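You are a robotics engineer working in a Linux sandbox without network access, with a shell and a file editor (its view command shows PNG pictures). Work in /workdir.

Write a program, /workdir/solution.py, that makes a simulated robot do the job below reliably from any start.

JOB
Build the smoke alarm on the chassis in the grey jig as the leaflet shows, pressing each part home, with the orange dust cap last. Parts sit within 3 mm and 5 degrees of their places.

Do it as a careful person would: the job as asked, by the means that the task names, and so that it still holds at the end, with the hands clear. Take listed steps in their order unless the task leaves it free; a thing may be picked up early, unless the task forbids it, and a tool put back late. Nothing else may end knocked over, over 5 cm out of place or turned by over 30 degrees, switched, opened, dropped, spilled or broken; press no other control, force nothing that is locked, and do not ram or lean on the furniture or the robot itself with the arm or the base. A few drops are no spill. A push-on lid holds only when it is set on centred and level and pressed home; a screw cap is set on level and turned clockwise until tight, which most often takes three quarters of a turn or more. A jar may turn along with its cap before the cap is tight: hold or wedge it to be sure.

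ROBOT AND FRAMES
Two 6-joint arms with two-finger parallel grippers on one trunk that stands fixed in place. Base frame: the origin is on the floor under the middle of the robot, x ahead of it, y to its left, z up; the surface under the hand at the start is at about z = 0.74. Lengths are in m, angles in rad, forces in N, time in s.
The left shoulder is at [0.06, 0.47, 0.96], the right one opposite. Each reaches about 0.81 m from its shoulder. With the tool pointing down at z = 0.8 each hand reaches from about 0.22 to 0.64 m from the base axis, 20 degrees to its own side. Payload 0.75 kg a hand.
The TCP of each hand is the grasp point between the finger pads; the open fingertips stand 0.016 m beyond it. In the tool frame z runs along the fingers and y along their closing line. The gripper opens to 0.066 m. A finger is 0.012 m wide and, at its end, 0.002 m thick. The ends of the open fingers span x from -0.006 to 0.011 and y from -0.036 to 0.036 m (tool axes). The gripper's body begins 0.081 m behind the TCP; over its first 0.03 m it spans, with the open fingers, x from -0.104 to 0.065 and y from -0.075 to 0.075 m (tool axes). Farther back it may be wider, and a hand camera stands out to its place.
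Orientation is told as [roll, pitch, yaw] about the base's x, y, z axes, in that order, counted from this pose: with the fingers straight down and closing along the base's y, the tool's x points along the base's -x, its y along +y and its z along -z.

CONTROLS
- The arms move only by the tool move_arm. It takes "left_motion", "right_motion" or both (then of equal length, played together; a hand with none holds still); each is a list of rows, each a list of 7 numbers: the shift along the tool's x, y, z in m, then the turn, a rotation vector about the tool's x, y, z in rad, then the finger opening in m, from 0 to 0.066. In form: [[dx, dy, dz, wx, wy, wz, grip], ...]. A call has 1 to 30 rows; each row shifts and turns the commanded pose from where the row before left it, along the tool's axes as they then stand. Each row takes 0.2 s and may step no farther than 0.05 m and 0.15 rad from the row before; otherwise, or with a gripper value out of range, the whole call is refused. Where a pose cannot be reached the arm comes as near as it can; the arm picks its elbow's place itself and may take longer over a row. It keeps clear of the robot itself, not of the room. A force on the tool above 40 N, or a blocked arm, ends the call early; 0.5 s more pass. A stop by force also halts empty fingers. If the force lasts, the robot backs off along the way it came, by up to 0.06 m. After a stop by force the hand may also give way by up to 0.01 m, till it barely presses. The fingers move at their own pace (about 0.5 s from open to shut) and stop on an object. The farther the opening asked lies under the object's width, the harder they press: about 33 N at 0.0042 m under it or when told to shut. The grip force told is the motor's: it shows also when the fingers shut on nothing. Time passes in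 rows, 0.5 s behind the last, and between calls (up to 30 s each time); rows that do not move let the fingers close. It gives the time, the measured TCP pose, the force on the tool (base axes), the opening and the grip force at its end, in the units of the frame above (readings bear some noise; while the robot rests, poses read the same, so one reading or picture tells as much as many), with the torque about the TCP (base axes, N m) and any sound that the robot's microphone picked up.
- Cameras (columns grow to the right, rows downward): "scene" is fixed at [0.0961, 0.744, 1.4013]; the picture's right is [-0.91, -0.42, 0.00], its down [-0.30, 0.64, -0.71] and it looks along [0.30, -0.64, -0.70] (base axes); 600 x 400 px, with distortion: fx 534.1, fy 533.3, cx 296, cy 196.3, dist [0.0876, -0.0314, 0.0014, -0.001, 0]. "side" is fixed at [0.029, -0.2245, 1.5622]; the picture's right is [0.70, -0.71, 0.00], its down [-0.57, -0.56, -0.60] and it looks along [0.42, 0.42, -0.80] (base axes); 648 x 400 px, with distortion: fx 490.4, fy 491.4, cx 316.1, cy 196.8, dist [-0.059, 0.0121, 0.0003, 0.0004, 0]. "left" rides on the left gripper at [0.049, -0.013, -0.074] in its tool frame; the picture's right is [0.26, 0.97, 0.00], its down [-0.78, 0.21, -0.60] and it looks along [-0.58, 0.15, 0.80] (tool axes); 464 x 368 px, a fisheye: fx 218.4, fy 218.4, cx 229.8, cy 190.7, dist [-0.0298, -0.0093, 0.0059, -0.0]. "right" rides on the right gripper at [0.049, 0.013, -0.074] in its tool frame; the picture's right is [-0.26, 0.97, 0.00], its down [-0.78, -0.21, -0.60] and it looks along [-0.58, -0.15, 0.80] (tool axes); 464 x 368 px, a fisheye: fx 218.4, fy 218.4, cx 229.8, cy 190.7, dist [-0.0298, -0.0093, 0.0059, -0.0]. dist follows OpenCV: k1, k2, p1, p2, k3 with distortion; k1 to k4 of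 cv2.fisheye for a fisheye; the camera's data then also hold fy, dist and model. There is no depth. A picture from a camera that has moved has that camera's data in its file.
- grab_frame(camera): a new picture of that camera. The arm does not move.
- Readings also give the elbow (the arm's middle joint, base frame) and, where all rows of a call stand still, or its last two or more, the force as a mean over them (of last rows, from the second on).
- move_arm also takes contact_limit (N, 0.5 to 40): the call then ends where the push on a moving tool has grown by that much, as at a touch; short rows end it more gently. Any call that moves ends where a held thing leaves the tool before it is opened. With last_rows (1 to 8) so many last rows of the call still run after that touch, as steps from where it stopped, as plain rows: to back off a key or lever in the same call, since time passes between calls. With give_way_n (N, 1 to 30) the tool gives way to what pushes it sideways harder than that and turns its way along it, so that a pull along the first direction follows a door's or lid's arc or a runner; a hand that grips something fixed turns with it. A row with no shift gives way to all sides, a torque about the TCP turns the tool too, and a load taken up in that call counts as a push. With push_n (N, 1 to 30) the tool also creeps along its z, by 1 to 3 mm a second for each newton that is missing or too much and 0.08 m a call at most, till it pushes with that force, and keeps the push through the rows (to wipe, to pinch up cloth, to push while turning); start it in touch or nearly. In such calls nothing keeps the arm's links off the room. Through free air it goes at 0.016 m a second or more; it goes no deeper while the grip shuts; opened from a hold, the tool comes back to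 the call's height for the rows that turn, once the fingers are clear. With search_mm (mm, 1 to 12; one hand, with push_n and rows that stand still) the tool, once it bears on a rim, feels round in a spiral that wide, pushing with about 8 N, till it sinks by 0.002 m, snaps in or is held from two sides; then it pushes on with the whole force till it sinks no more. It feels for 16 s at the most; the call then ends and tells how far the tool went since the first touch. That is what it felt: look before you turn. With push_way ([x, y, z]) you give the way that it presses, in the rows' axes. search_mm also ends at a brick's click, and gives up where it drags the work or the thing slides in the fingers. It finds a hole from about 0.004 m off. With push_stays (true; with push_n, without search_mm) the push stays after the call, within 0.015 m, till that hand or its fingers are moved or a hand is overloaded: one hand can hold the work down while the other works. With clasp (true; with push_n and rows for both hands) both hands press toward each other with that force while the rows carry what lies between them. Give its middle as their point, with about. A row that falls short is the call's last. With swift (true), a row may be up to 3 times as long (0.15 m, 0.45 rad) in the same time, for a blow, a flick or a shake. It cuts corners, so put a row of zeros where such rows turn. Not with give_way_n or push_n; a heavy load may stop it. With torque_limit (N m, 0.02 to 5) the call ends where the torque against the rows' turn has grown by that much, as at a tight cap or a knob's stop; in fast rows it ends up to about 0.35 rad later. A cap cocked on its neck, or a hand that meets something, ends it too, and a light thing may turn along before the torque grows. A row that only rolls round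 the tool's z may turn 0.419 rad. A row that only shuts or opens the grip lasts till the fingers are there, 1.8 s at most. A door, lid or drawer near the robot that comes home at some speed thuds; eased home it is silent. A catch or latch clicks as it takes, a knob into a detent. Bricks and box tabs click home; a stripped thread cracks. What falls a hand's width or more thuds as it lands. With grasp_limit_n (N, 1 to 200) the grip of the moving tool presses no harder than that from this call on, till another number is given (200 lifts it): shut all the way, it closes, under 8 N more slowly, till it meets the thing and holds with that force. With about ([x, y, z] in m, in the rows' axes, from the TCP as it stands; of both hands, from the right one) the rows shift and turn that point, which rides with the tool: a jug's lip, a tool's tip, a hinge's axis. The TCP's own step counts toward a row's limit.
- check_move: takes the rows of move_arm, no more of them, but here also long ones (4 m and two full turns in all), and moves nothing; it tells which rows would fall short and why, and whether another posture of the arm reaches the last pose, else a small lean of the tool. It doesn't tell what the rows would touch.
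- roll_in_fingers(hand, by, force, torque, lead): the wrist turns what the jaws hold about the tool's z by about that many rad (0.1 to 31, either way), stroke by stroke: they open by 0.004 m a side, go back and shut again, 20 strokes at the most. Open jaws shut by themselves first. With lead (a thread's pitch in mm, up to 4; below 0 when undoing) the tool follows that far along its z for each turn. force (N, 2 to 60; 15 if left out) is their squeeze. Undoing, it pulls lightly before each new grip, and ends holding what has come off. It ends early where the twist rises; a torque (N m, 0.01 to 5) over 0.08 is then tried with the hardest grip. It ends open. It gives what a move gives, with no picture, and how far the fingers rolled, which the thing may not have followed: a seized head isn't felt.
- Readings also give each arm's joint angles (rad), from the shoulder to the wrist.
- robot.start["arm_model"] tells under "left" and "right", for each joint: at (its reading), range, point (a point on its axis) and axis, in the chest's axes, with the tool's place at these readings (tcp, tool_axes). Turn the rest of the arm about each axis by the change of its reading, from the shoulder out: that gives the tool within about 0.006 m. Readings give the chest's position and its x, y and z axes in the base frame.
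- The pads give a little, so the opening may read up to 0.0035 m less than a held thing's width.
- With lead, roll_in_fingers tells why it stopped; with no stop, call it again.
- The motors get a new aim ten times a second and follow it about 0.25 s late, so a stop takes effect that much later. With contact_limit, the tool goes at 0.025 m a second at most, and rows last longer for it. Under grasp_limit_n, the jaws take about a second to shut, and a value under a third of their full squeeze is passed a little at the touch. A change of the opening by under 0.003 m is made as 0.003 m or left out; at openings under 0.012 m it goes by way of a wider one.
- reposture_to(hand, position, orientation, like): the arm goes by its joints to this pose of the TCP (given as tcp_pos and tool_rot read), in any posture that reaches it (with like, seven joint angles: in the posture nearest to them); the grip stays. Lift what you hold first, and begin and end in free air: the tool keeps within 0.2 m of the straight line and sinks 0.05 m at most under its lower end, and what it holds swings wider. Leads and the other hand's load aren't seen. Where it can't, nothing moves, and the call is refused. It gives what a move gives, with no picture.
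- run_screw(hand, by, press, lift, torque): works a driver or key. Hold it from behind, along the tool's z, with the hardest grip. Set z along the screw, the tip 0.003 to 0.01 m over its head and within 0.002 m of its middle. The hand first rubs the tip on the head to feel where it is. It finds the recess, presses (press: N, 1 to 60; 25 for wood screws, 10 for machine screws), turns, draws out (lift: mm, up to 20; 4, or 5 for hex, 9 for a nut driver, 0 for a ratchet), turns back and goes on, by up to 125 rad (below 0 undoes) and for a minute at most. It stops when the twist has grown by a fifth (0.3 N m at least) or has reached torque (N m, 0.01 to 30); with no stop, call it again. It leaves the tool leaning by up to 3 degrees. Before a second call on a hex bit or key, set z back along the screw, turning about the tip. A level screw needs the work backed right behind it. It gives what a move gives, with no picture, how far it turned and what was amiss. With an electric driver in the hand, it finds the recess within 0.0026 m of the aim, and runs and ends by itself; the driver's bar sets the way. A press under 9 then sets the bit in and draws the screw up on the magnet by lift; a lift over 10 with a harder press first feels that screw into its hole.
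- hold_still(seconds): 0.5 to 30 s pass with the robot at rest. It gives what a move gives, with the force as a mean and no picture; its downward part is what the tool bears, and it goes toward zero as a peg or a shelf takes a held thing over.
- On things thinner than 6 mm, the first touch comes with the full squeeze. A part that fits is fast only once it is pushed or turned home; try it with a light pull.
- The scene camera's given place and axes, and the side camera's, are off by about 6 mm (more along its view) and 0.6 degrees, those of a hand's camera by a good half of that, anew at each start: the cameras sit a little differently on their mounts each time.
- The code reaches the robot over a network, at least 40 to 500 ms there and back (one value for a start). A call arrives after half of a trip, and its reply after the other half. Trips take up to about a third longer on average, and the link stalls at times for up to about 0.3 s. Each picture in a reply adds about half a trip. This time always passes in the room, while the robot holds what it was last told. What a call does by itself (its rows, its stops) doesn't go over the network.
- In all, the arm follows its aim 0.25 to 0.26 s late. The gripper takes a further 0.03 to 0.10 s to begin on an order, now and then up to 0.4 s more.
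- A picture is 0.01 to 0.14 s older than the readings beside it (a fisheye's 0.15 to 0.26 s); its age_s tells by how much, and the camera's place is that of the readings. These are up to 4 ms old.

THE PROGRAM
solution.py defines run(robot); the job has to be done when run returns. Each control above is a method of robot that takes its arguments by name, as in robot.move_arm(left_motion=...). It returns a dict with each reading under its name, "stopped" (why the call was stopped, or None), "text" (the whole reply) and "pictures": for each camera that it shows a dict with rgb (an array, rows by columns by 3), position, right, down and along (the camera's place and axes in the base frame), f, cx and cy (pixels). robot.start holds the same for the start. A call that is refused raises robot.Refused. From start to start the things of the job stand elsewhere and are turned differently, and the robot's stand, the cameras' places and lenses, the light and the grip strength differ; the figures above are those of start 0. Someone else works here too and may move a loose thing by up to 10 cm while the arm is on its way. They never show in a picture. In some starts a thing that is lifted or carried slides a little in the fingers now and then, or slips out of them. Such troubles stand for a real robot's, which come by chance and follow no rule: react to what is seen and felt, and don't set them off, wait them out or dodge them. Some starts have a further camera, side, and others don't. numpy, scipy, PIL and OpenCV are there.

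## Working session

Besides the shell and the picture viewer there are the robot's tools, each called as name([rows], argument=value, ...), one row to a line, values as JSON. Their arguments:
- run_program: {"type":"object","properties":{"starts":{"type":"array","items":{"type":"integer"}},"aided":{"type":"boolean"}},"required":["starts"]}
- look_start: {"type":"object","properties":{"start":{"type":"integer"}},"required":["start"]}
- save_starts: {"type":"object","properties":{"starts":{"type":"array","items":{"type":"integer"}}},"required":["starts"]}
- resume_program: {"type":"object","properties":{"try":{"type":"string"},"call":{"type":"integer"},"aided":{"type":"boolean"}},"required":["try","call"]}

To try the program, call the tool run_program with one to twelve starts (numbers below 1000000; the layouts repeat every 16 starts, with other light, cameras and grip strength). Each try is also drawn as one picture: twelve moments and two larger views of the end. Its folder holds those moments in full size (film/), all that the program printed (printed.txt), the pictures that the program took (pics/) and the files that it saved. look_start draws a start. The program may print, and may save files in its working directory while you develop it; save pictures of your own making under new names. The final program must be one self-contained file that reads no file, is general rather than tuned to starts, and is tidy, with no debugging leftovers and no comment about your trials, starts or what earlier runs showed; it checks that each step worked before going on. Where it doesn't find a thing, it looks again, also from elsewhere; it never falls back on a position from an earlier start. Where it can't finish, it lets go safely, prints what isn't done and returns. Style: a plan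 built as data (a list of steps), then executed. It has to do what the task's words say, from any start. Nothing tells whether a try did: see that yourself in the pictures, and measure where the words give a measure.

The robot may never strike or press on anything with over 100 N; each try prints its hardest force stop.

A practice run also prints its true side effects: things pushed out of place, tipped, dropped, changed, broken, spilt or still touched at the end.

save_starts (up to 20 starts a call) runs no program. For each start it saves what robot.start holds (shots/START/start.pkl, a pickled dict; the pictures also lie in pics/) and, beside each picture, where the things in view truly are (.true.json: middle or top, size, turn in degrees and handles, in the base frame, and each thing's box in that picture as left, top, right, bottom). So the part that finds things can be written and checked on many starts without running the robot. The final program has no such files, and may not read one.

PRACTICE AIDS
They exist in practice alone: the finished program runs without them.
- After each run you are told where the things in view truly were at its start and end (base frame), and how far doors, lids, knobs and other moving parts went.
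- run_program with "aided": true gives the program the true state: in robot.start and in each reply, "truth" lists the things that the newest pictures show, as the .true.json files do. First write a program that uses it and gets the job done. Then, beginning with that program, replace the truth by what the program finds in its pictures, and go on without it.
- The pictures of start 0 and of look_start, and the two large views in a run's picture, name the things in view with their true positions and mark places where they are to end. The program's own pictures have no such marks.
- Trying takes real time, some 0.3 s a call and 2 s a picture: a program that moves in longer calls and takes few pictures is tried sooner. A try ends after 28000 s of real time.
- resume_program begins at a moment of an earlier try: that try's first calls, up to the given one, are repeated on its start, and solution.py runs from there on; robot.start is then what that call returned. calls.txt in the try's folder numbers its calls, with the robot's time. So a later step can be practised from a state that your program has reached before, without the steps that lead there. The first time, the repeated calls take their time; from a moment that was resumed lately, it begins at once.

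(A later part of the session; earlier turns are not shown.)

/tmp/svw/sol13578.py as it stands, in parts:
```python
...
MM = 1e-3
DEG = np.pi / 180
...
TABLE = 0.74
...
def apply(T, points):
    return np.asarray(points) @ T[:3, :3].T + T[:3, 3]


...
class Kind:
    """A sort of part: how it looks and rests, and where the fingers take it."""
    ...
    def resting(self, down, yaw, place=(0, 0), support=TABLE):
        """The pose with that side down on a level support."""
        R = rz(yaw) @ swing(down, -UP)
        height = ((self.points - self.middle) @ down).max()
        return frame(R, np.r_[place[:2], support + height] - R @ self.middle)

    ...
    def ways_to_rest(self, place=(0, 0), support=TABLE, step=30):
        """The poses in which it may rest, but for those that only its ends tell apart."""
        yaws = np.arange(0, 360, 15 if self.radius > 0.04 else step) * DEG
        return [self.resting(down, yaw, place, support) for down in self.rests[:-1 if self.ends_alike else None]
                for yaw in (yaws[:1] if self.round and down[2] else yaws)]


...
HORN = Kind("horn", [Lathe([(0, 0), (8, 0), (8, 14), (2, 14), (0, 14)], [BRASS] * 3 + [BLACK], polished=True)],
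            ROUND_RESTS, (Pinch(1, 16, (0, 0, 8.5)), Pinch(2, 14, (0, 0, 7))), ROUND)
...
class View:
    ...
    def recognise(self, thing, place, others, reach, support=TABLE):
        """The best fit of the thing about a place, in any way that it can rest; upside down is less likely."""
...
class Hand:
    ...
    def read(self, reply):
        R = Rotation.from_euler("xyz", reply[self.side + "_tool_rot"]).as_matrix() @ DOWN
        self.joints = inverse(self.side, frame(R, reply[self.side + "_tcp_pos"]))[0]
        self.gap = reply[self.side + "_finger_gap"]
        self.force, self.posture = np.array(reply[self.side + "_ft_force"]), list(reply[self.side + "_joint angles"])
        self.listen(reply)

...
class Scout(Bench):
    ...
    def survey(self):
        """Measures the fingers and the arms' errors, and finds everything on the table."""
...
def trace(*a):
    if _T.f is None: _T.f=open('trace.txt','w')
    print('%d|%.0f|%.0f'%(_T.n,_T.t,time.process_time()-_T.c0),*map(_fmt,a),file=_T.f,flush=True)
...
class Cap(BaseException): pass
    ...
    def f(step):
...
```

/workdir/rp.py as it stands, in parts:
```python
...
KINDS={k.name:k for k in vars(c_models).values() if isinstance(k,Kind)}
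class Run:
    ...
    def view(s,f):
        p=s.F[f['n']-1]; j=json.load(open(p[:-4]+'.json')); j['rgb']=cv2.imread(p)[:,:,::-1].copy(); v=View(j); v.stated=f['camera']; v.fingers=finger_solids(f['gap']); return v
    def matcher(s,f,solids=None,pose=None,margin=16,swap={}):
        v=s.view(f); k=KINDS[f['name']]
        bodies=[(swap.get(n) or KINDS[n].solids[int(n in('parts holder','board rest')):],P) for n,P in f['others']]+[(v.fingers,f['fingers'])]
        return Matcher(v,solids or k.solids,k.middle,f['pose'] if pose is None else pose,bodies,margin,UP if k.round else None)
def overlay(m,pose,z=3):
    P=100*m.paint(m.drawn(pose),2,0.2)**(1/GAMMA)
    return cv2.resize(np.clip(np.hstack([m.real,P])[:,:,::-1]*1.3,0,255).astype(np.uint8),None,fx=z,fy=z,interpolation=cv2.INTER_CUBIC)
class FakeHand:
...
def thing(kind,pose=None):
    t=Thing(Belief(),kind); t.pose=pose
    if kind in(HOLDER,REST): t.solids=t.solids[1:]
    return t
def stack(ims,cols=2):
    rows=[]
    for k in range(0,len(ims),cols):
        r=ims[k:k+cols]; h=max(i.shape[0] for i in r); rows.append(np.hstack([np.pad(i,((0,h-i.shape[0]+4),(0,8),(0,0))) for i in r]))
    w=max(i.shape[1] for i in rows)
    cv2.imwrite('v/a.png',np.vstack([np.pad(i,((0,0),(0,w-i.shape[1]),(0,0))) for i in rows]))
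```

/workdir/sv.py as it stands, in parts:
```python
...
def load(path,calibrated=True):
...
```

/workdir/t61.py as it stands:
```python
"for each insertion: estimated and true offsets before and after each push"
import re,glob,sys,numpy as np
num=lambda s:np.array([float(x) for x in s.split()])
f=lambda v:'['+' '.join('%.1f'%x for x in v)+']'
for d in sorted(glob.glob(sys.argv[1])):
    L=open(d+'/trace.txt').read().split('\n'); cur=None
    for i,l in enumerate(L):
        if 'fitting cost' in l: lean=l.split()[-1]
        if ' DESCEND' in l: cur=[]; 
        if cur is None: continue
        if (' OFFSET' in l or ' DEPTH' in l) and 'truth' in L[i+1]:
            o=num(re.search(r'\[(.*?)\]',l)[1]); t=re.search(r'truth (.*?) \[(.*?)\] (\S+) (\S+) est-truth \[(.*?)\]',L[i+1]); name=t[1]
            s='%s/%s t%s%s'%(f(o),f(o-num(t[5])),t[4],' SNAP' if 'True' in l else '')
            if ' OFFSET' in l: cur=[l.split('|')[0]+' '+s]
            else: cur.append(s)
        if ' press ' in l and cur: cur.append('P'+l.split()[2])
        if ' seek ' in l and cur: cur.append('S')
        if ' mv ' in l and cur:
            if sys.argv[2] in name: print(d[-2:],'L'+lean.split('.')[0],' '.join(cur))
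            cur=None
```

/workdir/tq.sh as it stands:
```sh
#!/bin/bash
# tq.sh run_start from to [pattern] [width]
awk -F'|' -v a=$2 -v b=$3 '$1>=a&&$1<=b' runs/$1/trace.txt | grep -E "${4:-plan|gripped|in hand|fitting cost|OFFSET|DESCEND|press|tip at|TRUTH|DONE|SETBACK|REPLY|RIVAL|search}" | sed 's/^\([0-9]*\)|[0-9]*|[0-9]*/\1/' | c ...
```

```bash
cd /workdir && cat > t67.py <<'EOF'
from rp import *
import time
R=Run('031_start62')
def askew(kind,place,support):
    downs=[(a+b)/np.sqrt(2) for a,b in itertools.combinations(kind.rests[:3],2) if a@b==0]
    if kind.round: downs=downs[:1]
    return [kind.resting(d,y*DEG,place,support) for d in downs for y in range(0,360,30)]
ims=[]
for n in (193,194,195,196,197):
    fs=[f for f in R.fits if f['n']==n]; f=fs[-1]
    v=R.view(f); v.hand=FakeHand(f['camera'],f['fingers']); v.joints=None
    P={nm:f['camera']@p for nm,p in f['others']}; P[f['name']]=f['camera']@f['pose']
    others=[thing(KINDS[nm],p) for nm,p in P.items() if nm!='horn']
    place=apply(P['circuit board'],np.array([30.6,0,10])*MM); h=thing(HORN)
    for mode in 0,1:
        HORN.ways_to_rest=(lambda place,support:Kind.ways_to_rest(HORN,place,support)+(askew(HORN,place,support) if mode else []))
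        fit=v.recognise(h,place,others,0.025,TABLE+0.022)
        W=f['camera']@fit.pose
        print(n,mode,[(round(x.score,2),round(x.proof,2)) for x in v.fits],round(fit.outline,2),apply(W,HORN.middle)/MM,W[:3,2])
    ims.append(overlay(v.matcher(h,fit.pose,others,16),fit.pose,4))
stack(ims,2)
EOF
python t67.py
```

```text
193 0 [(np.float32(0.09), np.float64(0.04)), (np.float32(0.1), np.float64(0.05)), (0.53, np.float64(0.33)), (0.26, np.float64(0.14))] 0.73 [ 513.57    5.25  769.32] [-0.69 -0.7  -0.18]
193 1 [(np.float32(0.09), np.float64(0.04)), (np.float32(0.1), np.float64(0.05)), (0.53, np.float64(0.33)), (0.16, np.float64(0.02)), (0.26, np.float64(0.14))] 0.73 [ 513.57    5.25  769.32] [-0.69 -0.7  -0.18]
194 0 [(0.5, np.float64(0.32)), (0.5, np.float64(0.31)), (0.51, np.float64(0.33)), (0.23, np.float64(0.12))] 0.76 [ 512.75    5.26  769.97] [-0.74 -0.66 -0.15]
194 1 [(0.5, np.float64(0.32)), (0.5, np.float64(0.31)), (0.51, np.float64(0.33)), (0.2, np.float64(0.03)), (0.23, np.float64(0.12))] 0.76 [ 512.75    5.26  769.97] [-0.74 -0.66 -0.15]
195 0 [(0.02, np.float64(0.01)), (0.01, np.float64(0.01)), (0.07, np.float64(0.04)), (0.46, np.float64(0.27))] 0.67 [ 515.84    4.3   776.99] [-0.12  0.02  0.99]
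195 1 [(0.02, np.float64(0.01)), (0.01, np.float64(0.01)), (0.07, np.float64(0.04)), (0.7, np.float64(0.55)), (0.46, np.float64(0.27))] 0.82 [ 514.7     6.79  772.65] [ 0.49  0.53  0.69]
196 0 [(0.0, np.float64(0.0)), (0.0, np.float64(0.0)), (0.02, np.float64(0.01)), (0.42, np.float64(0.27))] 0.72 [ 514.95    4.44  772.41] [-0.11 -0.04  0.99]
196 1 [(0.0, np.float64(0.0)), (0.0, np.float64(0.0)), (0.02, np.float64(0.01)), (0.65, np.float64(0.49)), (0.42, np.float64(0.27))] 0.8 [ 514.96    6.39  772.83] [ 0.43  0.51  0.75]
197 0 [(0.0, np.float64(0.0)), (0.0, np.float64(0.0)), (0.41, np.float64(0.21)), (0.27, np.float64(0.1))] 0.61 [ 513.4     3.67  770.36] [-0.74 -0.65 -0.17]
197 1 [(0.0, np.float64(0.0)), (0.0, np.float64(0.0)), (0.41, np.float64(0.21)), (0.27, np.float64(0.1)), (0.2, np.float64(0.12))] 0.61 [ 513.4     3.67  770.36] [-0.74 -0.65 -0.17]
```

```bash
cd /workdir && cat > t68.py <<'EOF'
import pickle,glob,sys,re,numpy as np
for pat in sys.argv[1:]:
  for d in sorted(glob.glob(pat)):
    try: S=pickle.load(open(d+'/survey.pkl','rb'))
    except Exception as e: continue
    T=S['truth']; fx=[l.split(' ',1)[1] for l in open(d+'/trace.txt').read().split('\n') if ' fixture ' in l]
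    g=lambda n:(np.round(np.array(T[n]['centre'])*1000).astype(int).tolist(),round(T[n]['yaw'])) if n in T else None
    print(d[5:8],d[-2:],int(d.split('start')[1])%16,'rest',g('pink board rest'),'board',g('small circuit board'),'holder',g('pink parts holder'),[f[8:] for f in fx])
EOF
python t68.py 'runs/031_*' 'runs/029_*' | sort -k3 -n | cut -c1-230; cat src/g_survey.py
```

```text
029 48 0 rest ([316, 306, 747], -94) board ([339, 327, 761], -125) holder ([448, -42, 747], -90) ['parts holder 0.59 [451 -39] -90', 'board rest 0.3 [519 545] 73']
029 49 1 rest ([275, 220, 747], -90) board ([349, -43, 762], -154) holder ([392, -72, 747], -87) ['parts holder 0.44 [389 -69] -87', 'board rest 0.6 [271 221] 90']
029 50 2 rest ([275, 120, 747], -90) board ([348, 13, 747], 161) holder ([382, -154, 747], -93) ['parts holder 0.49 [377 -155] -93', 'board rest 0.6 [271 121] 90']
031 66 2 rest ([275, 120, 747], -90) board ([348, 13, 747], 161) holder ([382, -154, 747], -93) ['parts holder 0.51 [377 -153] -93', 'board rest 0.63 [273 121] 90']
031 67 3 rest ([325, 270, 747], -90) board ([596, 382, 747], -22) holder ([440, -15, 747], -90) ['parts holder 0.52 [445 -13] -90', 'board rest 0.78 [327 271] 91']
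031 68 4 rest ([329, 68, 747], -86) board ([343, 7, 755], -76) holder ([440, -215, 747], -90) ['parts holder 0.61 [439 -217] -90', 'board rest 0.53 [331 71] 94']
031 69 5 rest ([282, 257, 747], -109) board ([282, 258, 761], -109) holder ([390, -65, 747], -90) ['parts holder 0.55 [389 -63] -90', 'board rest 0.28 [241 -199] 0']
029 54 6 rest ([275, 220, 747], -90) board ([324, 24, 751], -12) holder ([390, -65, 747], -90) ['parts holder 0.42 [399 -63] -90', 'board rest 0.77 [283 223] 90']
031 70 6 rest ([275, 220, 747], -90) board ([324, 24, 751], -12) holder ([390, -65, 747], -90) ['parts holder 0.43 [399 -61] -90', 'board rest 0.76 [281 225] 90']
029 55 7 rest ([261, 206, 747], -53) board ([292, 177, 758], 157) holder ([332, -75, 747], -90) ['parts holder 0.55 [333 -73] -89', 'board rest 0.32 [233 249] 126']
031 71 7 rest ([261, 206, 747], -53) board ([292, 177, 758], 157) holder ([332, -75, 747], -90) ['parts holder 0.56 [335 -69] -89', 'board rest 0.34 [233 251] 125']
029 56 8 rest ([325, 70, 747], -90) board ([307, -42, 747], -97) holder ([455, -202, 747], -96) ['parts holder 0.58 [457 -197] -96', 'board rest 0.59 [325 73] 90']
031 72 8 rest ([325, 70, 747], -90) board ([307, -42, 747], -97) holder ([455, -202, 747], -96) ['parts holder 0.58 [457 -197] -96', 'board rest 0.59 [325 75] 90']
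031 73 9 rest ([325, 70, 747], -90) board ([346, -25, 747], 162) holder ([440, -215, 747], -90) ['parts holder 0.54 [435 -215] -90', 'board rest 0.8 [323 71] 89']
029 42 10 rest ([291, 184, 747], -102) board ([326, 193, 758], 18) holder ([440, -115, 747], -90) ['parts holder 0.64 [437 -113] -90', 'board rest 0.3 [509 433] 95']
031 58 10 rest ([291, 184, 747], -102) board ([326, 193, 758], 18) holder ([440, -115, 747], -90) ['parts holder 0.63 [439 -111] -91', 'board rest 0.27 [719 249] 87']
029 43 11 rest ([275, 220, 747], -90) board ([361, 302, 747], 97) holder ([421, -68, 747], -91) ['parts holder 0.58 [417 -65] -91', 'board rest 0.65 [269 223] 90']
029 44 12 rest ([313, 280, 747], -80) board ([313, 281, 761], -80) holder ([447, -18, 747], -90) ['parts holder 0.59 [445 -13] -89', 'board rest 0.29 [513 549] 76']
031 60 12 rest ([313, 280, 747], -80) board ([313, 281, 761], -80) holder ([447, -18, 747], -90) ['parts holder 0.59 [447 -13] -89', 'board rest 0.28 [545 471] 34']
029 45 13 rest ([325, 270, 747], -90) board ([342, 131, 747], 173) holder ([440, -15, 747], -90) ['parts holder 0.55 [445 -11] -90', 'board rest 0.81 [329 273] 90']
031 61 13 rest ([325, 270, 747], -90) board ([342, 131, 747], 173) holder ([440, -15, 747], -90) ['parts holder 0.56 [445 -13] -90', 'board rest 0.8 [329 271] 90']
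029 46 14 rest ([289, 180, 747], -98) board ([281, 216, 760], 96) holder ([434, -122, 747], -85) ['parts holder 0.57 [425 -125] -86', 'board rest 0.29 [513 425] 91']
031 62 14 rest ([289, 180, 747], -98) board ([281, 216, 760], 96) holder ([434, -122, 747], -85) ['parts holder 0.56 [423 -125] -86', 'board rest 0.29 [281 129] 92']
029 47 15 rest ([275, 220, 747], -90) board ([374, 331, 747], 87) holder ([437, -75, 747], -91) ['parts holder 0.58 [435 -73] -91', 'board rest 0.77 [273 223] 90']
from f_planner import *  # dev

# ---------------------------------------------------------------- the table from above

PITCH = 2 * MM
GRID = np.stack(np.meshgrid(*[np.arange(low + PITCH / 2, high, PITCH) for low, high in AREA.T], TABLE + 8 * MM,
                            indexing="ij"), -1)[:, :, 0]
OVERHEAD = View({"rgb": np.zeros((160, 160, 3)), "f": 1 / PITCH, "cx": 79.5, "cy": 79.5, "position": (0, 0, TABLE + 1),
                 "right": (0, 1, 0), "down": (1, 0, 0), "along": (0, 0, -1)})


def hues(tones):
    """Tones with their common part, the brightness, played down."""
    return tones - 0.85 * tones.mean(-1, keepdims=True)


def square(side):
    return np.ones((int(side / PITCH) | 1,) * 2, np.uint8)


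class Chart:
    """Pictures of the hands' cameras laid flat on the table and joined."""

    def __init__(self, views):
        self.views, self.weights = views, []
        self.bare = np.zeros(GRID.shape[:2], bool)
        total, summed = np.full(self.bare.shape, 1e-6, np.float32), np.zeros(GRID.shape, np.float32)
        for view in views:
            X = apply(inv(view.camera), GRID)
            pixels = view.lens.project(X).astype(np.float32)
            fingers = Canvas(view, (0, 0, *view.lens.size), 1).draw([(view.fingers, view.hand.fingers.pose)])
            shown = cv2.erode((view.lens.clear & (fingers.face == 0)).astype(np.uint8), disc(5), borderValue=0)
            fade = np.minimum(cv2.distanceTransform(shown, cv2.DIST_L2, 3) / 15, 1)
            layer = cv2.remap(tone(view.rgb), pixels, None, cv2.INTER_LINEAR)
            weight = cv2.remap(fade, pixels, None, cv2.INTER_LINEAR) * (0.3 / norm(X).astype(np.float32)) ** 10
            both = np.minimum(weight, total) > 0.01
            if both.any():
                layer -= np.median(layer[both] - summed[both] / total[both, None], 0)
            summed += layer * weight[..., None]
            total += weight
            self.weights.append(weight)
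            self.bare |= cv2.remap(self.plain(view, shown), pixels, None, cv2.INTER_NEAREST) > 0
        self.seen = total > 1e-3
        self.image = summed / total[..., None]
        self.image[~self.seen] = np.median(self.image[self.seen], 0)

    @staticmethod
    def plain(view, shown):
        """The wide, even stretches of a picture."""
        soft = blur(tone(view.rgb), 1.3)
        slope = norm(np.dstack([cv2.Sobel(soft, -1, 1, 0), cv2.Sobel(soft, -1, 0, 1)])) / 8
        even = (slope < 0.03) & (view.rgb.max(-1) > 50) & (view.rgb.min(-1) < 235)
        even = cv2.erode(even.astype(np.uint8), disc(3)) & shown
        _, labels, stats, _ = cv2.connectedComponentsWithStats(even, connectivity=4)
        return cv2.dilate(even & (stats[:, cv2.CC_STAT_AREA] > 3000)[labels], disc(4))

    def views_of(self, place):
        """The views that show the place, the best first."""
        cell = tuple(np.clip(((place[:2] - AREA[0]) / PITCH).astype(int), 0, np.array(self.bare.shape) - 1))
        order = np.argsort([-weight[cell] for weight in self.weights])
        return [self.views[i] for i in order if self.weights[i][cell] > 1e-3]

    def resemblance(self, kind, poses, sigma):
        """How much each cell looks like the kind from above, pose by pose."""
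        half = int(kind.radius / PITCH + 2 * sigma + 2)
        window = (80 - half, 80 - half, 80 + half, 80 + half)
        disk = cv2.circle(np.zeros((2 * half,) * 2, np.float32), (half, half), half, 1, -1)
        picture = cv2.copyMakeBorder(band(hues(self.image), sigma), half, half - 1, half, half - 1, cv2.BORDER_CONSTANT)
        energy = cv2.matchTemplate((picture * picture).sum(-1), disk, cv2.TM_CCORR)
        for pose in poses:
            canvas = Canvas(OVERHEAD, window, 2).draw([(kind.solids, inv(OVERHEAD.camera) @ pose)])
            cover = canvas.cover()
            outline = cv2.convexHull(cv2.findNonZero((cover > 0.2).astype(np.uint8)))
            lit = (1 - cover) * (1 - 0.35 * blur(cv2.fillConvexPoly(0 * cover, outline, 1), 2))
            match = 0
            for ground in (WOOD, PINK) if kind.radius < 0.04 else (WOOD,):
                model = canvas.image(canvas.dyed(ground)) + lit[..., None] * np.float32(ground)
                model = band(hues(tone(model)), sigma) * disk[..., None]
                both = 2 * cv2.matchTemplate(picture, model, cv2.TM_CCORR) / (energy + (model * model).sum())
                match = np.maximum(match, both)
            yield match * self.seen

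    def candidates(self, kind, odds, count):
        """The places that look most like the kind, weighted by the odds, with their scores."""
        sigma = max(0.9, kind.radius / PITCH / 14)
        best = odds * functools.reduce(np.maximum, self.resemblance(kind, kind.ways_to_rest(step=60), sigma))
        places = []
        for _ in range(count):
            cell = np.unravel_index(best.argmax(), best.shape)
            places.append((float(best[cell]), GRID[cell]))
            best = best * (norm(GRID - GRID[cell]) > max(kind.radius, 0.016))
        return places

    def fixture(self, kind, odds):
        """The score and pose of a wide, flat thing that looks nearly the same from both ends."""
        yaws, scores = np.arange(0, 180, 10) * DEG, []
        for sigma in (kind.radius / PITCH / 14, 1.0):
            maps = odds * np.array(list(self.resemblance(kind, [kind.resting(STANDING, yaw) for yaw in yaws], sigma)))
            index, *cell = np.unravel_index(maps.argmax(), maps.shape)
            yaw, place = yaws[index], GRID[tuple(cell)]
            yaws = yaw + np.add.outer((0, 180), np.arange(-7, 8)).ravel() * DEG
            odds = norm(GRID - place) < 0.02
            scores.append(maps.max())
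        return scores[0], kind.resting(STANDING, yaw, place)


def footprints(things, margin):
    covered = Relief(bare_table(), things).fine[::2, ::2] > TABLE
    return cv2.dilate(covered.astype(np.uint8), disc(margin / PITCH)) > 0


def unknown_heights(explained, table=False):
    """Unknown things are taken as 6 cm high and, if they are wide, as rising away from the robot like the leaflet."""
    behind = np.logical_or.accumulate(explained & (GRID[..., 0] > 0.2))
    unknown = cv2.morphologyEx(((behind | table) & ~explained).astype(np.uint8), cv2.MORPH_OPEN, square(0.03))
    wide = cv2.dilate(cv2.morphologyEx(unknown & behind, cv2.MORPH_OPEN, square(0.15)), square(0.008))
    height = np.maximum(0.06 * unknown, np.minimum(1.4 * PITCH * np.cumsum(wide, 0) * wide, 0.27))
    return TABLE + np.kron(height, np.ones((2, 2))).astype(np.float32)
```

```bash
cd /workdir && ./tq.sh 031_start62 134 167 'plan|gripped|in hand|fitting cost|OFFSET|DESCEND|press|DEPTH|DONE|SETBACK|truth|TRUTH|SLID' 150 | cut -c1-140 | tail -52; grep -h "TRUTH cell" runs/031_*/trace.txt | grep -E " (30|31|29|32)\] " | cut -c1-120
```

```text
140 SLID? 0.58 0.79
142 TRUTH cell [321 3 8] -179 87 est-truth [0.4 1.1 0] z axis [0 -1 0]
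142 plan cell left cost 1.94 1.28 via False
145 gripped 15.3 hand in part [1.39 0.36 -0.1] [1.39 -0.09 0.37] lean 14.85
147 in hand [-0.49 0.12 -1] [-0.96 0.01 0.27] 15.3
147   truth cell [321 3 38] -174 86 est-truth [-0.7 1.6 0.2] z axis [0.01 -1 -0.03]
147 fitting cost 2.04 lean 15.25
148 OFFSET [-2.35 1.17 34.76] 0.26 False
148   truth cell [517 72 66] -93 87 est-truth [1.1 -0 0.1] z axis [1 -0 -0.01]
148 SLID? 0.74 0.87
149 OFFSET [0.64 -1.1 22.12] 0.17 False
149   truth cell [520 70 53] -102 88 est-truth [1.1 -0.3 0.4] z axis [1 -0.01 -0.01]
149 DESCEND [0 0 0]
150 OFFSET [1.92 -2.21 22.5] 0.44 False
150   truth cell [521 69 54] -113 88 est-truth [1.4 -0.4 -0.3] z axis [1 -0.01 -0]
151 OFFSET [1.61 -1.17 21.46] 0.27 False
151   truth cell [521 70 53] -108 88 est-truth [1 -0.4 -0.3] z axis [1 -0 -0.01]
152 OFFSET [-0.32 0.71 16.82] 0.37 False
152   truth cell [519 72 48] -94 87 est-truth [1.1 -0.5 -0] z axis [1 -0 -0.01]
153 OFFSET [-0.02 -1.25 14.73] 0.31 False
153   truth cell [519 70 46] -95 88 est-truth [1.4 -0.4 -0.1] z axis [1 -0.01 -0.01]
154 OFFSET [-0.04 -0.98 14.33] 0.37 False
154   truth cell [519 70 45] -94 88 est-truth [1.3 -0.2 0.4] z axis [1 -0.01 -0.02]
155 OFFSET [-1.91 1.66 12.35] 0.91 False
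155   truth cell [517 72 43] -83 87 est-truth [1.5 0.5 0.4] z axis [1 -0 -0.02]
156 OFFSET [0.21 0.05 12.41] 0.39 False
156   truth cell [519 71 44] -94 88 est-truth [1.6 -0.1 -0.5] z axis [1 -0.01 -0.02]
157 OFFSET [0.81 -0.32 11.96] 0.25 False
157   truth cell [520 70 43] -100 88 est-truth [1.2 0.5 0] z axis [1 -0.01 -0.01]
158 OFFSET [-0.98 0.36 9.52] 0.85 False
158   truth cell [518 71 41] -84 88 est-truth [1.4 0.2 -0.4] z axis [1 -0 -0.02]
159 OFFSET [0.23 0.77 9.97] 0.48 False
159   truth cell [519 72 41] -91 87 est-truth [1.6 -0.4 0] z axis [1 -0.01 -0.02]
160 OFFSET [-0.06 0.03 8.49] 0.59 False
160   truth cell [519 71 40] -90 88 est-truth [1.3 -0.2 -0.4] z axis [1 -0 -0.02]
161 OFFSET [0.19 -0.51 8.18] 0.52 False
161   truth cell [519 70 39] -92 88 est-truth [1.5 0.3 0.3] z axis [1 -0 -0.02]
162 OFFSET [0.13 -0.56 7.73] 0.51 False
162   truth cell [519 70 39] -92 88 est-truth [1.5 0.3 -0.2] z axis [1 -0 -0.02]
163 OFFSET [1.01 -0.83 6.16] 0.4 False
163   truth cell [520 70 38] -99 88 est-truth [1.3 -1 -0.8] z axis [1 -0 -0.02]
164 OFFSET [0.47 -0.26 5.37] 0.69 False
164   truth cell [520 70 37] -88 88 est-truth [0.8 0.6 -0.6] z axis [1 -0 -0.02]
165 OFFSET [0.78 -0.42 5.04] 0.64 False
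165   truth cell [520 70 37] -89 88 est-truth [1.1 0.4 -0.9] z axis [1 -0 -0.02]
166 OFFSET [1.09 -0.63 4.94] 0.55 False
166   truth cell [520 70 37] -94 88 est-truth [1.4 -0.8 -1] z axis [1 -0 -0.02]
166 press 13 [0.5 0.5 12.2]
167 DEPTH [0.91 -0.22 -1.13] True
167   truth cell [520 70 30] -86 88 est-truth [1.2 0.6 -0.1] z axis [1 -0 -0.02]
167 DONE cell True
167 TRUTH cell [520 70 31] -85 89 est-truth [0.3 0.8 0.1] z axis [1 -0 -0.01]
175|1061|139 TRUTH cell [519 71 31] -89 10 est-truth [0.9 -0.3 0.3] z axis [1 0.01 -0.01]
152|788|115 TRUTH cell [520 171 31] -90 2 est-truth [0.4 -0.4 -0] z axis [1 -0 -0]
135|688|107 TRUTH cell [521 170 31] -91 19 est-truth [-0.5 0.3 0.6] z axis [1 -0.01 -0]
167|1045|130 TRUTH cell [520 70 31] -85 89 est-truth [0.3 0.8 0.1] z axis [1 -0 -0.01]
150|798|120 TRUTH cell [470 19 31] -91 17 est-truth [0.9 1.3 1.2] z axis [1 -0.03 -0.01]
150|779|120 TRUTH cell [521 170 31] 87 128 est-truth [-0.6 0.6 0.3] z axis [1 -0 -0]
161|968|139 TRUTH cell [520 -30 31] -89 6 est-truth [0 0.7 0.6] z axis [1 -0 0.01]
268|1569|186 TRUTH cell [520 -29 31] -89 1 est-truth [-0.2 -0.6 0.4] z axis [1 -0 -0.02]
270|1618|187 TRUTH cell [520 -29 31] -90 45 est-truth [0.1 -0.6 0.7] z axis [1 -0.01 0.01]
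156|958|119 TRUTH cell [470 120 31] -90 1 est-truth [0 0.6 0.4] z axis [1 0 0.01]
145|722|116 TRUTH cell [471 120 31] -90 6 est-truth [-0.2 0.6 -0.1] z axis [1 -0.02 0]
240|1181|164 TRUTH cell [471 120 31] -90 3 est-truth [-0.8 0.3 0.3] z axis [1 -0 -0.01]
242|1221|165 TRUTH cell [471 121 31] -90 3 est-truth [-0.4 -0.4 -0.1] z axis [1 -0.01 -0]
175|945|137 TRUTH cell [470 121 31] -90 16 est-truth [0.4 -0.3 0] z axis [1 0 -0]
174|956|137 TRUTH cell [520 -29 31] -89 85 est-truth [0.5 -0.5 0.5] z axis [1 -0 -0]
164|930|134 TRUTH cell [520 -30 31] -91 32 est-truth [1 0.3 0.7] z axis [1 -0.04 -0]
```

```bash
cd /workdir && for p in sensor emitter cell chamber; do echo == $p; python t61.py 'runs/031_*' $p | grep -v "P13 [^P]*SNAP" | cut -c1-260; done; cat runs/031_start*/printed.txt | cut -c1-200
```

```text
== sensor
66 L13 85 [0.8 0.4 2.6]/[-0.1 0.7 2.5] t0 P13 [0.1 -0.3 1.6]/[1.0 -0.5 0.5] t1 P20 [0.2 -0.3 0.3]/[0.9 0.6 0.5] t1 SNAP
73 L14 86 [0.8 0.2 0.8]/[0.3 1.0 0.6] t1 P13 [0.7 0.1 1.2]/[1.5 0.0 1.5] t1 P20 [1.0 0.1 -0.2]/[0.5 -0.1 0.5] t0 SNAP
== emitter
62 L25 121 [0.1 -0.7 -1.6]/[0.1 -0.4 1.7] t1 P13 [0.0 -0.6 -1.2]/[-0.9 -0.3 1.7] t1 P20 [-0.5 -0.2 -1.2]/[0.1 -0.3 1.6] t0 P27 [-0.5 -0.2 -1.5]/[0.0 -0.3 1.7] t0
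71 L1 147 [0.9 -0.6 -0.8]/[-2.0 -1.3 2.9] t1 P13 [1.6 0.6 -2.6]/[-1.0 -0.3 1.0] t1 P20 [2.4 0.6 -3.1]/[0.0 -0.2 0.9] t1 P27 [2.4 0.4 -3.2]/[0.0 -0.2 0.9] t1
72 L19 138 [0.3 0.1 1.2]/[0.2 1.0 3.5] t1 P13 [0.1 -0.3 -1.6]/[0.2 -0.9 0.5] t1 P20 [-0.2 -0.1 -2.6]/[0.2 0.2 -0.5] t1 SNAP
== cell
61 L2 135 [0.6 -0.5 0.1]/[-0.5 -0.3 -0.6] t19 SNAP
67 L12 150 [0.0 -0.5 0.4]/[-0.5 -0.6 -0.4] t127 SNAP
69 L3 156 [0.1 -0.7 -0.2]/[1.0 -0.6 -0.4] t1 SNAP
70 L10 145 [-0.1 -0.5 -0.0]/[-0.8 0.5 0.1] t7 SNAP
== chamber
60 L3 199 [-0.0 -1.1 3.7]/[0.3 -1.2 4.0] t3 P13 [-0.1 -1.8 3.6]/[-0.8 -1.2 4.0] t3 S [2.0 -3.4 2.9]/[1.2 -3.4 3.0] t3
60 L2 223 [0.4 -0.1 -0.5]/[1.4 -0.2 0.1] t1 SNAP
66 L16 198 [0.7 1.0 1.6]/[0.1 0.5 1.5] t2 P13 [0.9 0.8 1.0]/[-0.0 0.3 1.5] t2 P20 [0.1 0.4 -0.6]/[-0.1 0.4 -0.4] t1 SNAP
67 L23 206 [0.5 0.0 4.2]/[0.7 0.9 4.1] t1 P13 [0.5 0.2 3.9]/[0.7 0.8 3.1] t2 S [1.2 -0.7 3.7]/[-0.0 1.6 4.1] t1
68 L13 232 [1.0 0.1 3.4]/[1.2 -0.1 3.7] t1 P13 [1.0 -0.1 3.3]/[1.2 -0.0 2.7] t1 S [3.3 2.1 3.5]/[2.7 1.4 3.7] t2
68 L16 259 [2.0 0.4 4.4]/[1.0 0.3 4.7] t3 P13 [2.1 -0.3 3.7]/[1.0 -0.7 4.8] t3 S [4.8 1.8 2.0]/[4.2 1.5 2.7] t2
69 L15 204 [0.6 -0.4 3.4]/[0.7 -0.2 2.8] t2 P13 [-0.1 -0.3 1.8]/[-0.4 -0.2 0.9] t2 P20 [-0.6 -0.2 0.2]/[-0.4 -0.2 -0.0] t1 SNAP
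70 L2 204 [0.6 0.1 4.5]/[-0.3 0.9 4.1] t1 P13 [1.2 0.4 4.3]/[0.6 -0.1 4.1] t2 S [2.8 -1.7 3.2]/[1.9 -2.3 4.1] t1
70 L4 223 [1.1 -0.7 5.0]/[0.8 -1.3 6.0] t2 P13 [1.7 -0.9 3.1]/[2.0 -2.3 4.0] t1 S [2.8 -2.1 3.4]/[2.0 -2.5 4.0] t0
71 L22 229 [0.5 -0.5 3.6]/[0.8 0.6 2.9] t1 P13 [0.6 0.3 2.9]/[0.7 0.7 3.0] t3 S [1.3 -2.7 0.5]/[-0.1 -0.6 1.0] t3 P20 [0.2 -1.7 -1.1]/[-0.1 -0.5 -0.1] t0 SNAP
boar 36/254; sens 51/329; emit 32/183; cell 31/181; horn 24/108; cham 26/109; scre 51/309; pipe 30/140; plun 31/133; cove 48/249; cap 28/163; boar 31/178; sens 31/167; emit 40/229; cell 25/102; horn 2
boar 24/173; sens 38/216; emit 40/223; cell 23/86; horn 21/92; cham 29/106; scre 22/96; pipe 25/108; plun 29/115; cove 27/150; cap 30/167; boar 25/147; sens 39/203; emit 39/222; cell 22/92; horn 34/16
```

```bash
cd /workdir && ./tq.sh 031_start68 208 292 'plan|gripped|in hand|fitting cost|DESCEND|press|seek|DEPTH|DONE|SETBACK|TRUTH|REPLY|SEEN|tip at|reposture' 230 | tail -60
```

```text
234 DEPTH [3.34 2.11 3.53] False
235 in hand [-0.81 0.06 -2.88] [-0.28 0 -0.96] 32.9
235 fitting cost 0.63 lean 16.53
237 DESCEND [0 0 0]
259 press 13 [-3.3 -1.8 16.4]
260 DEPTH [2.06 -0.32 3.71] False
260 REPLY the right tool went since the first touch: [0.0001, -0.0005, -0.0002] / heard: pop
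260 seek 16.25 [-8.8 -5 9.2] False
260 reposture [4.39 3.68 15.6] [-2.9 -1.9 2.2]
261 DEPTH [4.76 1.82 2.02] False
261 SETBACK a part has come loose 
264 SEEN [0.7 0.36 -0.46] 0.22
264 TRUTH horn [520 -90 29] 67 0 est-truth [0.3 -0.3 -0.3] z axis [-0.02 -0.01 1]
266 tip at [0.79 0.28 0.21] lean 5.08
266 press 13 [-5.3 -5.5 22.6]
266 tip at [1.17 0.59 0.41] False
266 press 20 [-8.2 -8.1 27.3]
266 tip at [2.47 1.63 0.63] False
266 press 26 [-6.6 -6.3 32.9]
266 tip at [4.47 2.75 0.54] False
266 DONE horn False
266 TRUTH horn [521 -90 29] 67 0 est-truth [-1.4 -0.6 0.1] z axis [-0.01 -0.01 1]
268 SEEN [-0.26 -0.07 -0.32] 1.98
268 TRUTH cell [520 -29 31] -89 1 est-truth [-0.2 -0.6 0.4] z axis [1 -0 -0.02]
270 tip at [1.04 1.01 -1.24] lean 15.61
270 press 13 [2.5 1.9 19.4]
270 tip at [0.99 0.7 -1.09] False
270 press 20 [-1.8 -3.1 25.9]
270 tip at [2.22 -0.78 -0.47] False
270 press 26 [-1.3 -0.9 31.1]
270 tip at [4.59 -3.54 1.9] False
270 DONE cell False
270 TRUTH cell [520 -29 31] -90 45 est-truth [0.1 -0.6 0.7] z axis [1 -0.01 0.01]
272 SEEN [-0.12 -0.01 -0.94] 0.57
272 TRUTH blue emitter [527 -59 30] 90 0 est-truth [-0.5 -1.1 -0.5] z axis [-0 -0.01 1]
274 tip at [0.27 0.9 -0.36] lean 9.81
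274 press 13 [-1.7 -2.6 18.8]
274 tip at [-0.32 0.61 -0.12] False
274 press 20 [-0.3 -0.5 27]
274 tip at [-1.04 -0.06 -0.17] False
274 press 26 [-5.9 -6.3 28.6]
274 tip at [-1.64 -0.65 -0.14] False
274 press 31 [-7.3 -7.1 33.4]
274 tip at [-4.08 -2.22 -0.07] False
274 DONE blue emitter False
274 TRUTH blue emitter [526 -60 30] 90 0 est-truth [-0.5 -0.1 0.5] z axis [-0.01 -0.01 1]
276 SEEN [0.29 -0.29 -0.07] 0.61
276 TRUTH yellow sensor [513 -61 30] 90 0 est-truth [-0.7 0.7 0.2] z axis [-0.01 -0 1]
278 tip at [1.08 0.58 -0.04] lean 10.48
278 REPLY heard: snap
278 press 13 [-2.5 -1.2 21.9]
278 tip at [2.49 2.12 2.77] True
278 DONE yellow sensor True
278 TRUTH yellow sensor [514 -60 30] 90 0 est-truth [-1 -0 0.3] z axis [-0.01 -0.01 1]
280 TRUTH smoke chamber [333 -28 13] -19 0 est-truth [-0.6 0.9 -0.1] z axis [-0 -0 1]
280 plan smoke chamber right cost 1.09 0.26 via False
283 gripped 32.5 hand in part [-0.14 0.02 13] [0.45 0.4 0.59] lean 15.39
285 in hand [-1.43 0.1 -2.94] [-0.26 0 -0.97] 32.5
285 fitting cost 0.57 lean 15.83
287 DESCEND [0 0 0]
```

```bash
cd /workdir && ./tq.sh 031_start70 180 275 'plan|gripped|in hand|fitting cost|DESCEND|press|seek|DEPTH|DONE|SETBACK|TRUTH|REPLY|SEEN|tip at|reposture' 230 | tail -64
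```

```text
238 tip at [0.99 -0.48 -0.43] lean 5.42
238 press 13 [3.6 -3.2 19.3]
238 tip at [1.18 -0.65 -0.17] False
238 press 20 [-0.7 0.5 27.1]
238 tip at [1.2 -0.89 -0.24] False
238 press 26 [1.1 -1.1 33.8]
238 tip at [1.5 -1.07 -0.17] False
238 REPLY stopped in row 10 (left hand): the force on the tool passed its limit at 41 N (the readings are from after the stop); the commanded pose is now the measured one
238 press 31 [-1.1 1.7 2.4]
238 tip at [2.25 -1.31 0.97] False
238 DONE horn False
238 TRUTH horn [470 59 29] -13 0 est-truth [-0.3 0.5 0.5] z axis [0 0.01 1]
240 SEEN [-0.39 -0.31 0.37] 0.6
240 TRUTH cell [471 120 31] -90 3 est-truth [-0.8 0.3 0.3] z axis [1 -0 -0.01]
242 tip at [0.76 -0.05 -1.48] lean 0.36
242 press 13 [-1 1.5 19.8]
242 tip at [0.59 0.64 -1.68] False
242 press 20 [-0.7 1 27.8]
242 tip at [0.84 1.23 -1.88] False
242 press 26 [0.5 0.1 34]
242 tip at [0.87 1.3 -1.87] False
242 REPLY stopped in row 10 (left hand): the force on the tool passed its limit at 47 N (the readings are from after the stop); the commanded pose is now the measured one
242 press 31 [-0.8 -0.2 2.1]
242 tip at [3.31 -0.54 1.37] False
242 DONE cell False
242 TRUTH cell [471 121 31] -90 3 est-truth [-0.4 -0.4 -0.1] z axis [1 -0.01 -0]
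244 SEEN [-0.77 -0.17 -0.02] 2.11
244 TRUTH blue emitter [477 90 30] -91 0 est-truth [-0.7 -0.2 0.1] z axis [0.03 -0 1]
246 tip at [0.56 -0.68 -1.02] lean 0.22
246 press 13 [-2.9 3.6 19.9]
246 tip at [0.17 -0.57 -0.92] False
246 press 20 [-2.8 2.7 26.7]
246 tip at [0.1 -0.69 -1.01] False
246 press 26 [0 0.4 34.1]
246 tip at [0.2 -0.72 -1] False
246 REPLY stopped in row 10 (left hand): the force on the tool passed its limit at 41 N (the readings are from after the stop); the commanded pose is now the measured one
246 press 31 [-0.9 1 0.2]
246 tip at [1.17 -0.52 0.02] False
246 DONE blue emitter False
246 TRUTH blue emitter [477 90 30] -91 0 est-truth [-0.1 0.1 0.1] z axis [0 0.01 1]
248 SEEN [0.27 -0.44 -0.11] 0.16
248 TRUTH yellow sensor [464 89 30] -91 0 est-truth [-0.5 0.8 0.1] z axis [0 0.01 1]
250 tip at [0.84 0.53 -1.15] lean 0.58
250 press 13 [-1.9 2.3 18.3]
250 tip at [0.63 0.49 -1.04] False
250 press 20 [1.9 -1.9 27]
250 tip at [0.74 0.45 -1.13] False
250 press 26 [-6.9 6.4 32]
250 tip at [0.5 0.71 -1.02] False
250 press 31 [0.8 0.5 38.3]
250 tip at [1.08 -0.12 -0.99] False
250 DONE yellow sensor False
250 TRUTH yellow sensor [464 89 30] -91 0 est-truth [-0.7 1.2 0.2] z axis [0 0.01 1]
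252 TRUTH smoke chamber [321 39 13] -119 0 est-truth [0.1 -0.2 -0.1] z axis [-0 -0 1]
252 plan smoke chamber left cost 0.04 0 via False
255 gripped 33.3 hand in part [-0.62 0.2 13.25] [0.32 -0.57 0.25] lean 1.45
257 in hand [-0.5 -0.47 -2.52] [0.1 -0.03 -0.99] 33.3
257 fitting cost 0.38 lean 6.84
259 DESCEND [0 0 0]
274 REPLY heard: snap
274 press 13 [-3.2 1.4 17.4]
275 DEPTH [-0.52 -1.2 0.46] True
275 DONE smoke chamber True
275 TRUTH smoke chamber [470 90 35] -2 0 est-truth [0.1 0.1 -0.1] z axis [0 0.01 1]
```

```bash
cd /workdir && ./tq.sh 031_start70 180 237 'plan|gripped|in hand|fitting cost|DESCEND|press|seek|DEPTH|DONE|SETBACK|TRUTH|REPLY|SEEN|tip at|reposture|put down' 230 | tail -64; grep -h "heard" runs/031_start70/trace.txt | cut -c1-200
```

```text
181 TRUTH smoke chamber [250 59 13] -78 0 est-truth [-0.2 -2.4 -0.1] z axis [-0 0 1]
181 plan smoke chamber left cost 0.12 0.06 via False
184 gripped 32.7 hand in part [-0.48 -0.55 12.62] [0.46 0.56 0.88] lean 0.49
186 in hand [-0.45 -0.26 -3.34] [0.04 -0 -1] 32.7
186 fitting cost 0.23 lean 2.17
188 DESCEND [0 0 0]
204 press 13 [1.6 -1.2 19.5]
205 DEPTH [1.24 0.4 4.34] False
205 REPLY the left tool went since the first touch: [0.0, -0.0001, 0.0001] / stopped in row 3 (left hand): it sank and bears again, or is held from two sides; the commanded pose is now the measured one
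205 seek 16.25 [-3.4 2.6 0.8] False
205 reposture [4.3 -3.94 14.15] [-1.3 1 0.3]
206 DEPTH [2.8 -1.74 3.18] False
207 in hand [-0.42 -0.36 -3.55] [0.08 -0 -1] 32.7
207 fitting cost 0.3 lean 4.14
209 DESCEND [0 0 0]
223 press 13 [1 -0.4 15.9]
224 DEPTH [1.69 -0.93 3.13] False
224 REPLY the left tool went since the first touch: [-0.0002, -0.0001, 0.0] / heard: pop
224 seek 16.25 [-0.5 -5.4 11.2] False
224 reposture [4.44 -4 14.06] [-3.3 2.4 1.6]
225 DEPTH [2.84 -2.14 3.41] False
225 SETBACK a part has come loose 
225 REPLY heard: snap
225 put down smoke chamber [376.75 117.74 752.5] 0 0.02
228 TRUTH smoke chamber [370 112 13] -122 0 est-truth [2.4 1 1.7] z axis [-0.12 -0.07 0.99]
228 plan smoke chamber left cost 0.09 0.08 via False
231 gripped 34 hand in part [-0.21 -0.36 13.22] [0.39 0.08 0.3] lean 7.95
233 in hand [-1.06 -0.41 -2.71] [0.01 0.07 -1] 34
233 put down smoke chamber [328.97 46.24 753.34] 0 0.02
236 SEEN [-0.02 -0.29 -0.76] 0.29
236 TRUTH horn [470 59 29] -13 0 est-truth [0.8 0.3 -0.2] z axis [0.01 0.02 1]
47|232|70 REPLY heard: snap
84|435|88 REPLY heard: snap
124|638|106 REPLY heard: snap
144|715|116 REPLY heard: snap
169|796|126 REPLY heard: snap
224|1035|156 REPLY the left tool went since the first touch: [-0.0002, -0.0001, 0.0] / heard: pop
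225|1039|156 REPLY heard: snap
274|1396|181 REPLY heard: snap
387|1895|217 REPLY heard: snap
409|2014|229 REPLY heard: snap
```

```bash
cd /workdir && grep -H "pop" runs/0[23]*/trace.txt | cut -c1-200
```

```text
runs/026_start40/trace.txt:148|885|127 REPLY heard: pop
runs/026_start41/trace.txt:210|967|150 REPLY heard: pop
runs/029_start42/trace.txt:287|1760|234 REPLY heard: pop
runs/029_start45/trace.txt:209|1236|154 REPLY the left tool went since the first touch: [-0.0041, 0.0041, -0.0004] / heard: pop
runs/029_start46/trace.txt:128|929|121 REPLY heard: pop
runs/029_start56/trace.txt:422|2114|336 REPLY the left tool went since the first touch: [0.0019, 0.0023, -0.0019] / heard: pop
runs/031_start68/trace.txt:260|1470|182 REPLY the right tool went since the first touch: [0.0001, -0.0005, -0.0002] / heard: pop
runs/031_start70/trace.txt:224|1035|156 REPLY the left tool went since the first touch: [-0.0002, -0.0001, 0.0] / heard: pop
runs/031_start72/trace.txt:139|723|118 REPLY heard: pop
```

```bash
cd /workdir && for p in sensor emitter cell horn chamber screen pipe plunger cover cap; do echo == $p; for r in 029 030 031; do python t61.py "runs/${r}_*" $p | grep " S " | sed -E 's/\[[^]]*\]\///g' | cut -c1-200; done; done
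```

```text
== sensor
50 L17 110 [1.0 -1.2 2.4] t2 P13 [0.2 -1.0 3.3] t3 S [0.5 -0.3 -0.7] t4 SNAP
== emitter
44 L3 133 [4.3 -3.0 4.6] t1 P13 [4.3 -3.1 5.6] t1 S [10.8 -6.2 2.6] t1 P20 [9.6 -6.2 2.6] t4 P27 [8.6 -6.2 2.5] t9
== cell
46 L23 185 [-0.4 -0.8 5.9] t127 P13 [-0.4 0.2 5.8] t131 S [-0.4 0.2 4.9] t135
== horn
45 L8 177 [0.2 -0.1 0.8] t0 P13 [-0.8 0.9 0.8] t0 S [1.6 0.6 0.8] t1 P20 [-0.5 0.6 -0.1] t1 SNAP
50 L15 202 [0.0 -0.6 2.0] t2 P13 [0.1 0.4 1.0] t1 S [0.6 -0.3 0.1] t2 SNAP
== chamber
45 L4 208 [2.0 0.0 2.9] t3 P13 [2.0 1.1 2.9] t3 S [1.7 2.5 2.9] t2
45 L2 228 [0.9 0.0 3.0] t5 P13 [1.0 0.1 3.0] t5 S [2.2 0.8 3.0] t2 P20 [2.2 1.8 3.0] t2 P27 [1.2 3.1 3.0] t2
45 L7 264 [2.8 -0.1 4.2] t1 P13 [2.8 -0.1 5.2] t2 S [3.1 2.8 3.2] t2 P20 [2.1 3.0 4.2] t2 P27 [2.2 4.2 3.2] t2
46 L33 288 [-0.5 -0.9 6.4] t4 P13 [-0.5 -2.2 6.3] t4 S [-0.1 -0.9 4.3] t2 P20 [0.2 -1.4 4.3] t4 SNAP
47 L24 198 [0.0 1.0 4.3] t2 P13 [0.0 2.3 4.4] t6 S [0.5 0.7 0.3] t1 SNAP
54 L0 213 [1.6 -1.3 4.2] t3 P13 [1.6 -2.4 4.3] t3 S [1.9 -2.6 3.3] t2
54 L3 239 [0.9 -0.2 4.3] t3 P13 [2.1 1.1 3.4] t2 S [3.4 -1.3 4.4] t2 P20 [3.6 -2.2 4.3] t1 P27 [3.7 -1.0 3.4] t1
55 L23 270 [0.4 0.6 4.1] t1 P13 [-0.6 4.0 3.1] t2 S [1.7 0.6 4.1] t1
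55 L25 293 [0.3 -0.4 3.4] t2 P13 [-0.5 1.9 3.4] t3 S [0.2 -0.8 1.4] t3 P20 [-0.6 0.4 1.5] t5 P27 [0.6 0.1 1.5] t4
55 L7 343 [-0.6 0.6 1.4] t2 P13 [-0.4 -0.3 1.4] t2 S [-0.6 -0.5 0.4] t1 SNAP
60 L3 199 [0.3 -1.2 4.0] t3 P13 [-0.8 -1.2 4.0] t3 S [1.2 -3.4 3.0] t3
67 L23 206 [0.7 0.9 4.1] t1 P13 [0.7 0.8 3.1] t2 S [-0.0 1.6 4.1] t1
68 L13 232 [1.2 -0.1 3.7] t1 P13 [1.2 -0.0 2.7] t1 S [2.7 1.4 3.7] t2
68 L16 259 [1.0 0.3 4.7] t3 P13 [1.0 -0.7 4.8] t3 S [4.2 1.5 2.7] t2
70 L2 204 [-0.3 0.9 4.1] t1 P13 [0.6 -0.1 4.1] t2 S [1.9 -2.3 4.1] t1
70 L4 223 [0.8 -1.3 6.0] t2 P13 [2.0 -2.3 4.0] t1 S [2.0 -2.5 4.0] t0
71 L22 229 [0.8 0.6 2.9] t1 P13 [0.7 0.7 3.0] t3 S [-0.1 -0.6 1.0] t3 P20 [-0.1 -0.5 -0.1] t0 SNAP
== screen
46 L21 315 [0.5 0.3 26.6] t1 P8 [0.7 -0.5 26.6] t0 S [0.9 -3.8 18.5] t15
== pipe
45 L16 344 [0.2 0.6 8.0] t2 P8 [0.2 0.5 4.1] t2 S [0.9 0.8 0.1] t3
54 L22 344 [0.9 -0.2 -0.3] t1 P8 [0.8 -0.1 0.7] t2 S [1.0 0.5 -0.3] t2
== plunger
== cover
56 L37 421 [1.0 -1.3 7.4] t1 P8 [0.6 -1.1 8.3] t1 S [4.5 -3.7 4.3] t5
== cap
60 L2 353 [1.7 -0.6 4.6] t0 P8 [0.6 0.4 2.7] t1 S [0.7 0.4 0.7] t0 SNAP
```

```bash
cd /workdir && rm -rf src_bak_1100 && cp -r src src_bak_1100 && for s in 60 67 68 70; do grep -B6 " seek " runs/031_start$s/trace.txt | grep -E "DEPTH|seek" | sed "s/^/$s /" | cut -c1-100; done; sed -n '940,950p' runs/031_start70/calls.txt | cut -c1-150; cat build.py
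```

```text
60 200|980|139 DEPTH [-0.06 -1.79 3.62] False
60 200|987|139 seek 16.25 [-2.4 1.6 2.5] False
60 354|1729|203 DEPTH [-0.31 0.13 3.09] False
60 354|1732|203 seek 10 [-0.3 0.2 4.2] True
67 207|1031|147 DEPTH [0.45 0.2 3.92] False
67 207|1049|147 seek 16.25 [0.4 -0.2 8.4] False
68 233|1352|170 DEPTH [1.04 -0.15 3.3] False
68 233|1360|170 seek 16.25 [-1.8 -2 1.1] False
68 260|1451|182 DEPTH [2.06 -0.32 3.71] False
68 260|1470|182 seek 16.25 [-8.8 -5 9.2] False
70 205|954|146 DEPTH [1.24 0.4 4.34] False
70 205|967|146 seek 16.25 [-3.4 2.6 0.8] False
70 224|1017|156 DEPTH [1.69 -0.93 3.13] False
70 224|1035|156 seek 16.25 [-0.5 -5.4 11.2] False
940 1191.7 s move_arm
941 1192.7 s move_arm
942 1193.7 s move_arm
943 1194.6 s move_arm
944 1195.6 s move_arm
945 1196.6 s move_arm
946 1197.5 s move_arm
947 1198.5 s move_arm
948 1199.5 s move_arm
949 1200.4 s move_arm
950 1201.4 s move_arm
"python build.py [final | experiment.py]"
import glob,sys,re
final=sys.argv[1:]==['final']
out=[]
for f in sorted(glob.glob('/workdir/src/?_*.py')):
    L=[l for l in open(f) if not(l.startswith('from ') and l.rstrip().endswith('# dev')) and not(final and l.rstrip().endswith('# dev'))]
    out.append(''.join(L).strip('\n'))
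if not final:
    out.append(open('/workdir/dev.py').read())
    for f in sys.argv[1:]: out.append(open(f).read())
open('/workdir/solution.py','w').write('\n\n\n'.join(out).rstrip('\n')+'\n')
```

```bash
cd /workdir && for x in "60 980" "67 1031" "68 1352" "68 1451" "70 954" "70 1017"; do set -- $x; echo == $1; awk -v t=$2 '$2>t-2.5 && $2<t+9' runs/031_start$1/calls.txt | cut -c1-100; done; grep -n "def trace" dev.py
```

```text
== 60
714 979.2 s move_arm
715 980.5 s move_arm
716 980.7 s grab_frame
717 987.1 s move_arm
718 988.0 s reposture_to
719 988.2 s grab_frame
== 67
803 1029.6 s move_arm
804 1030.8 s move_arm
805 1030.9 s grab_frame
== 68
888 1350.6 s move_arm
889 1352.0 s move_arm
890 1352.3 s grab_frame
891 1360.3 s move_arm
== 68
966 1449.1 s move_arm
967 1450.6 s move_arm
968 1450.9 s grab_frame
== 70
757 953.1 s move_arm
758 954.3 s move_arm
759 954.4 s grab_frame
== 70
811 1016.0 s move_arm
812 1017.2 s move_arm
813 1017.2 s grab_frame
9:def trace(*a):
12:def trace_view(view):
14:def trace_fit(view,thing,matcher,fit,expected,pixels,others=(),doubt=None):
22:def trace_move(hand,before,path,command,heading,stopped,free):
26:def trace_reply(reply):
31:def trace_end():
```

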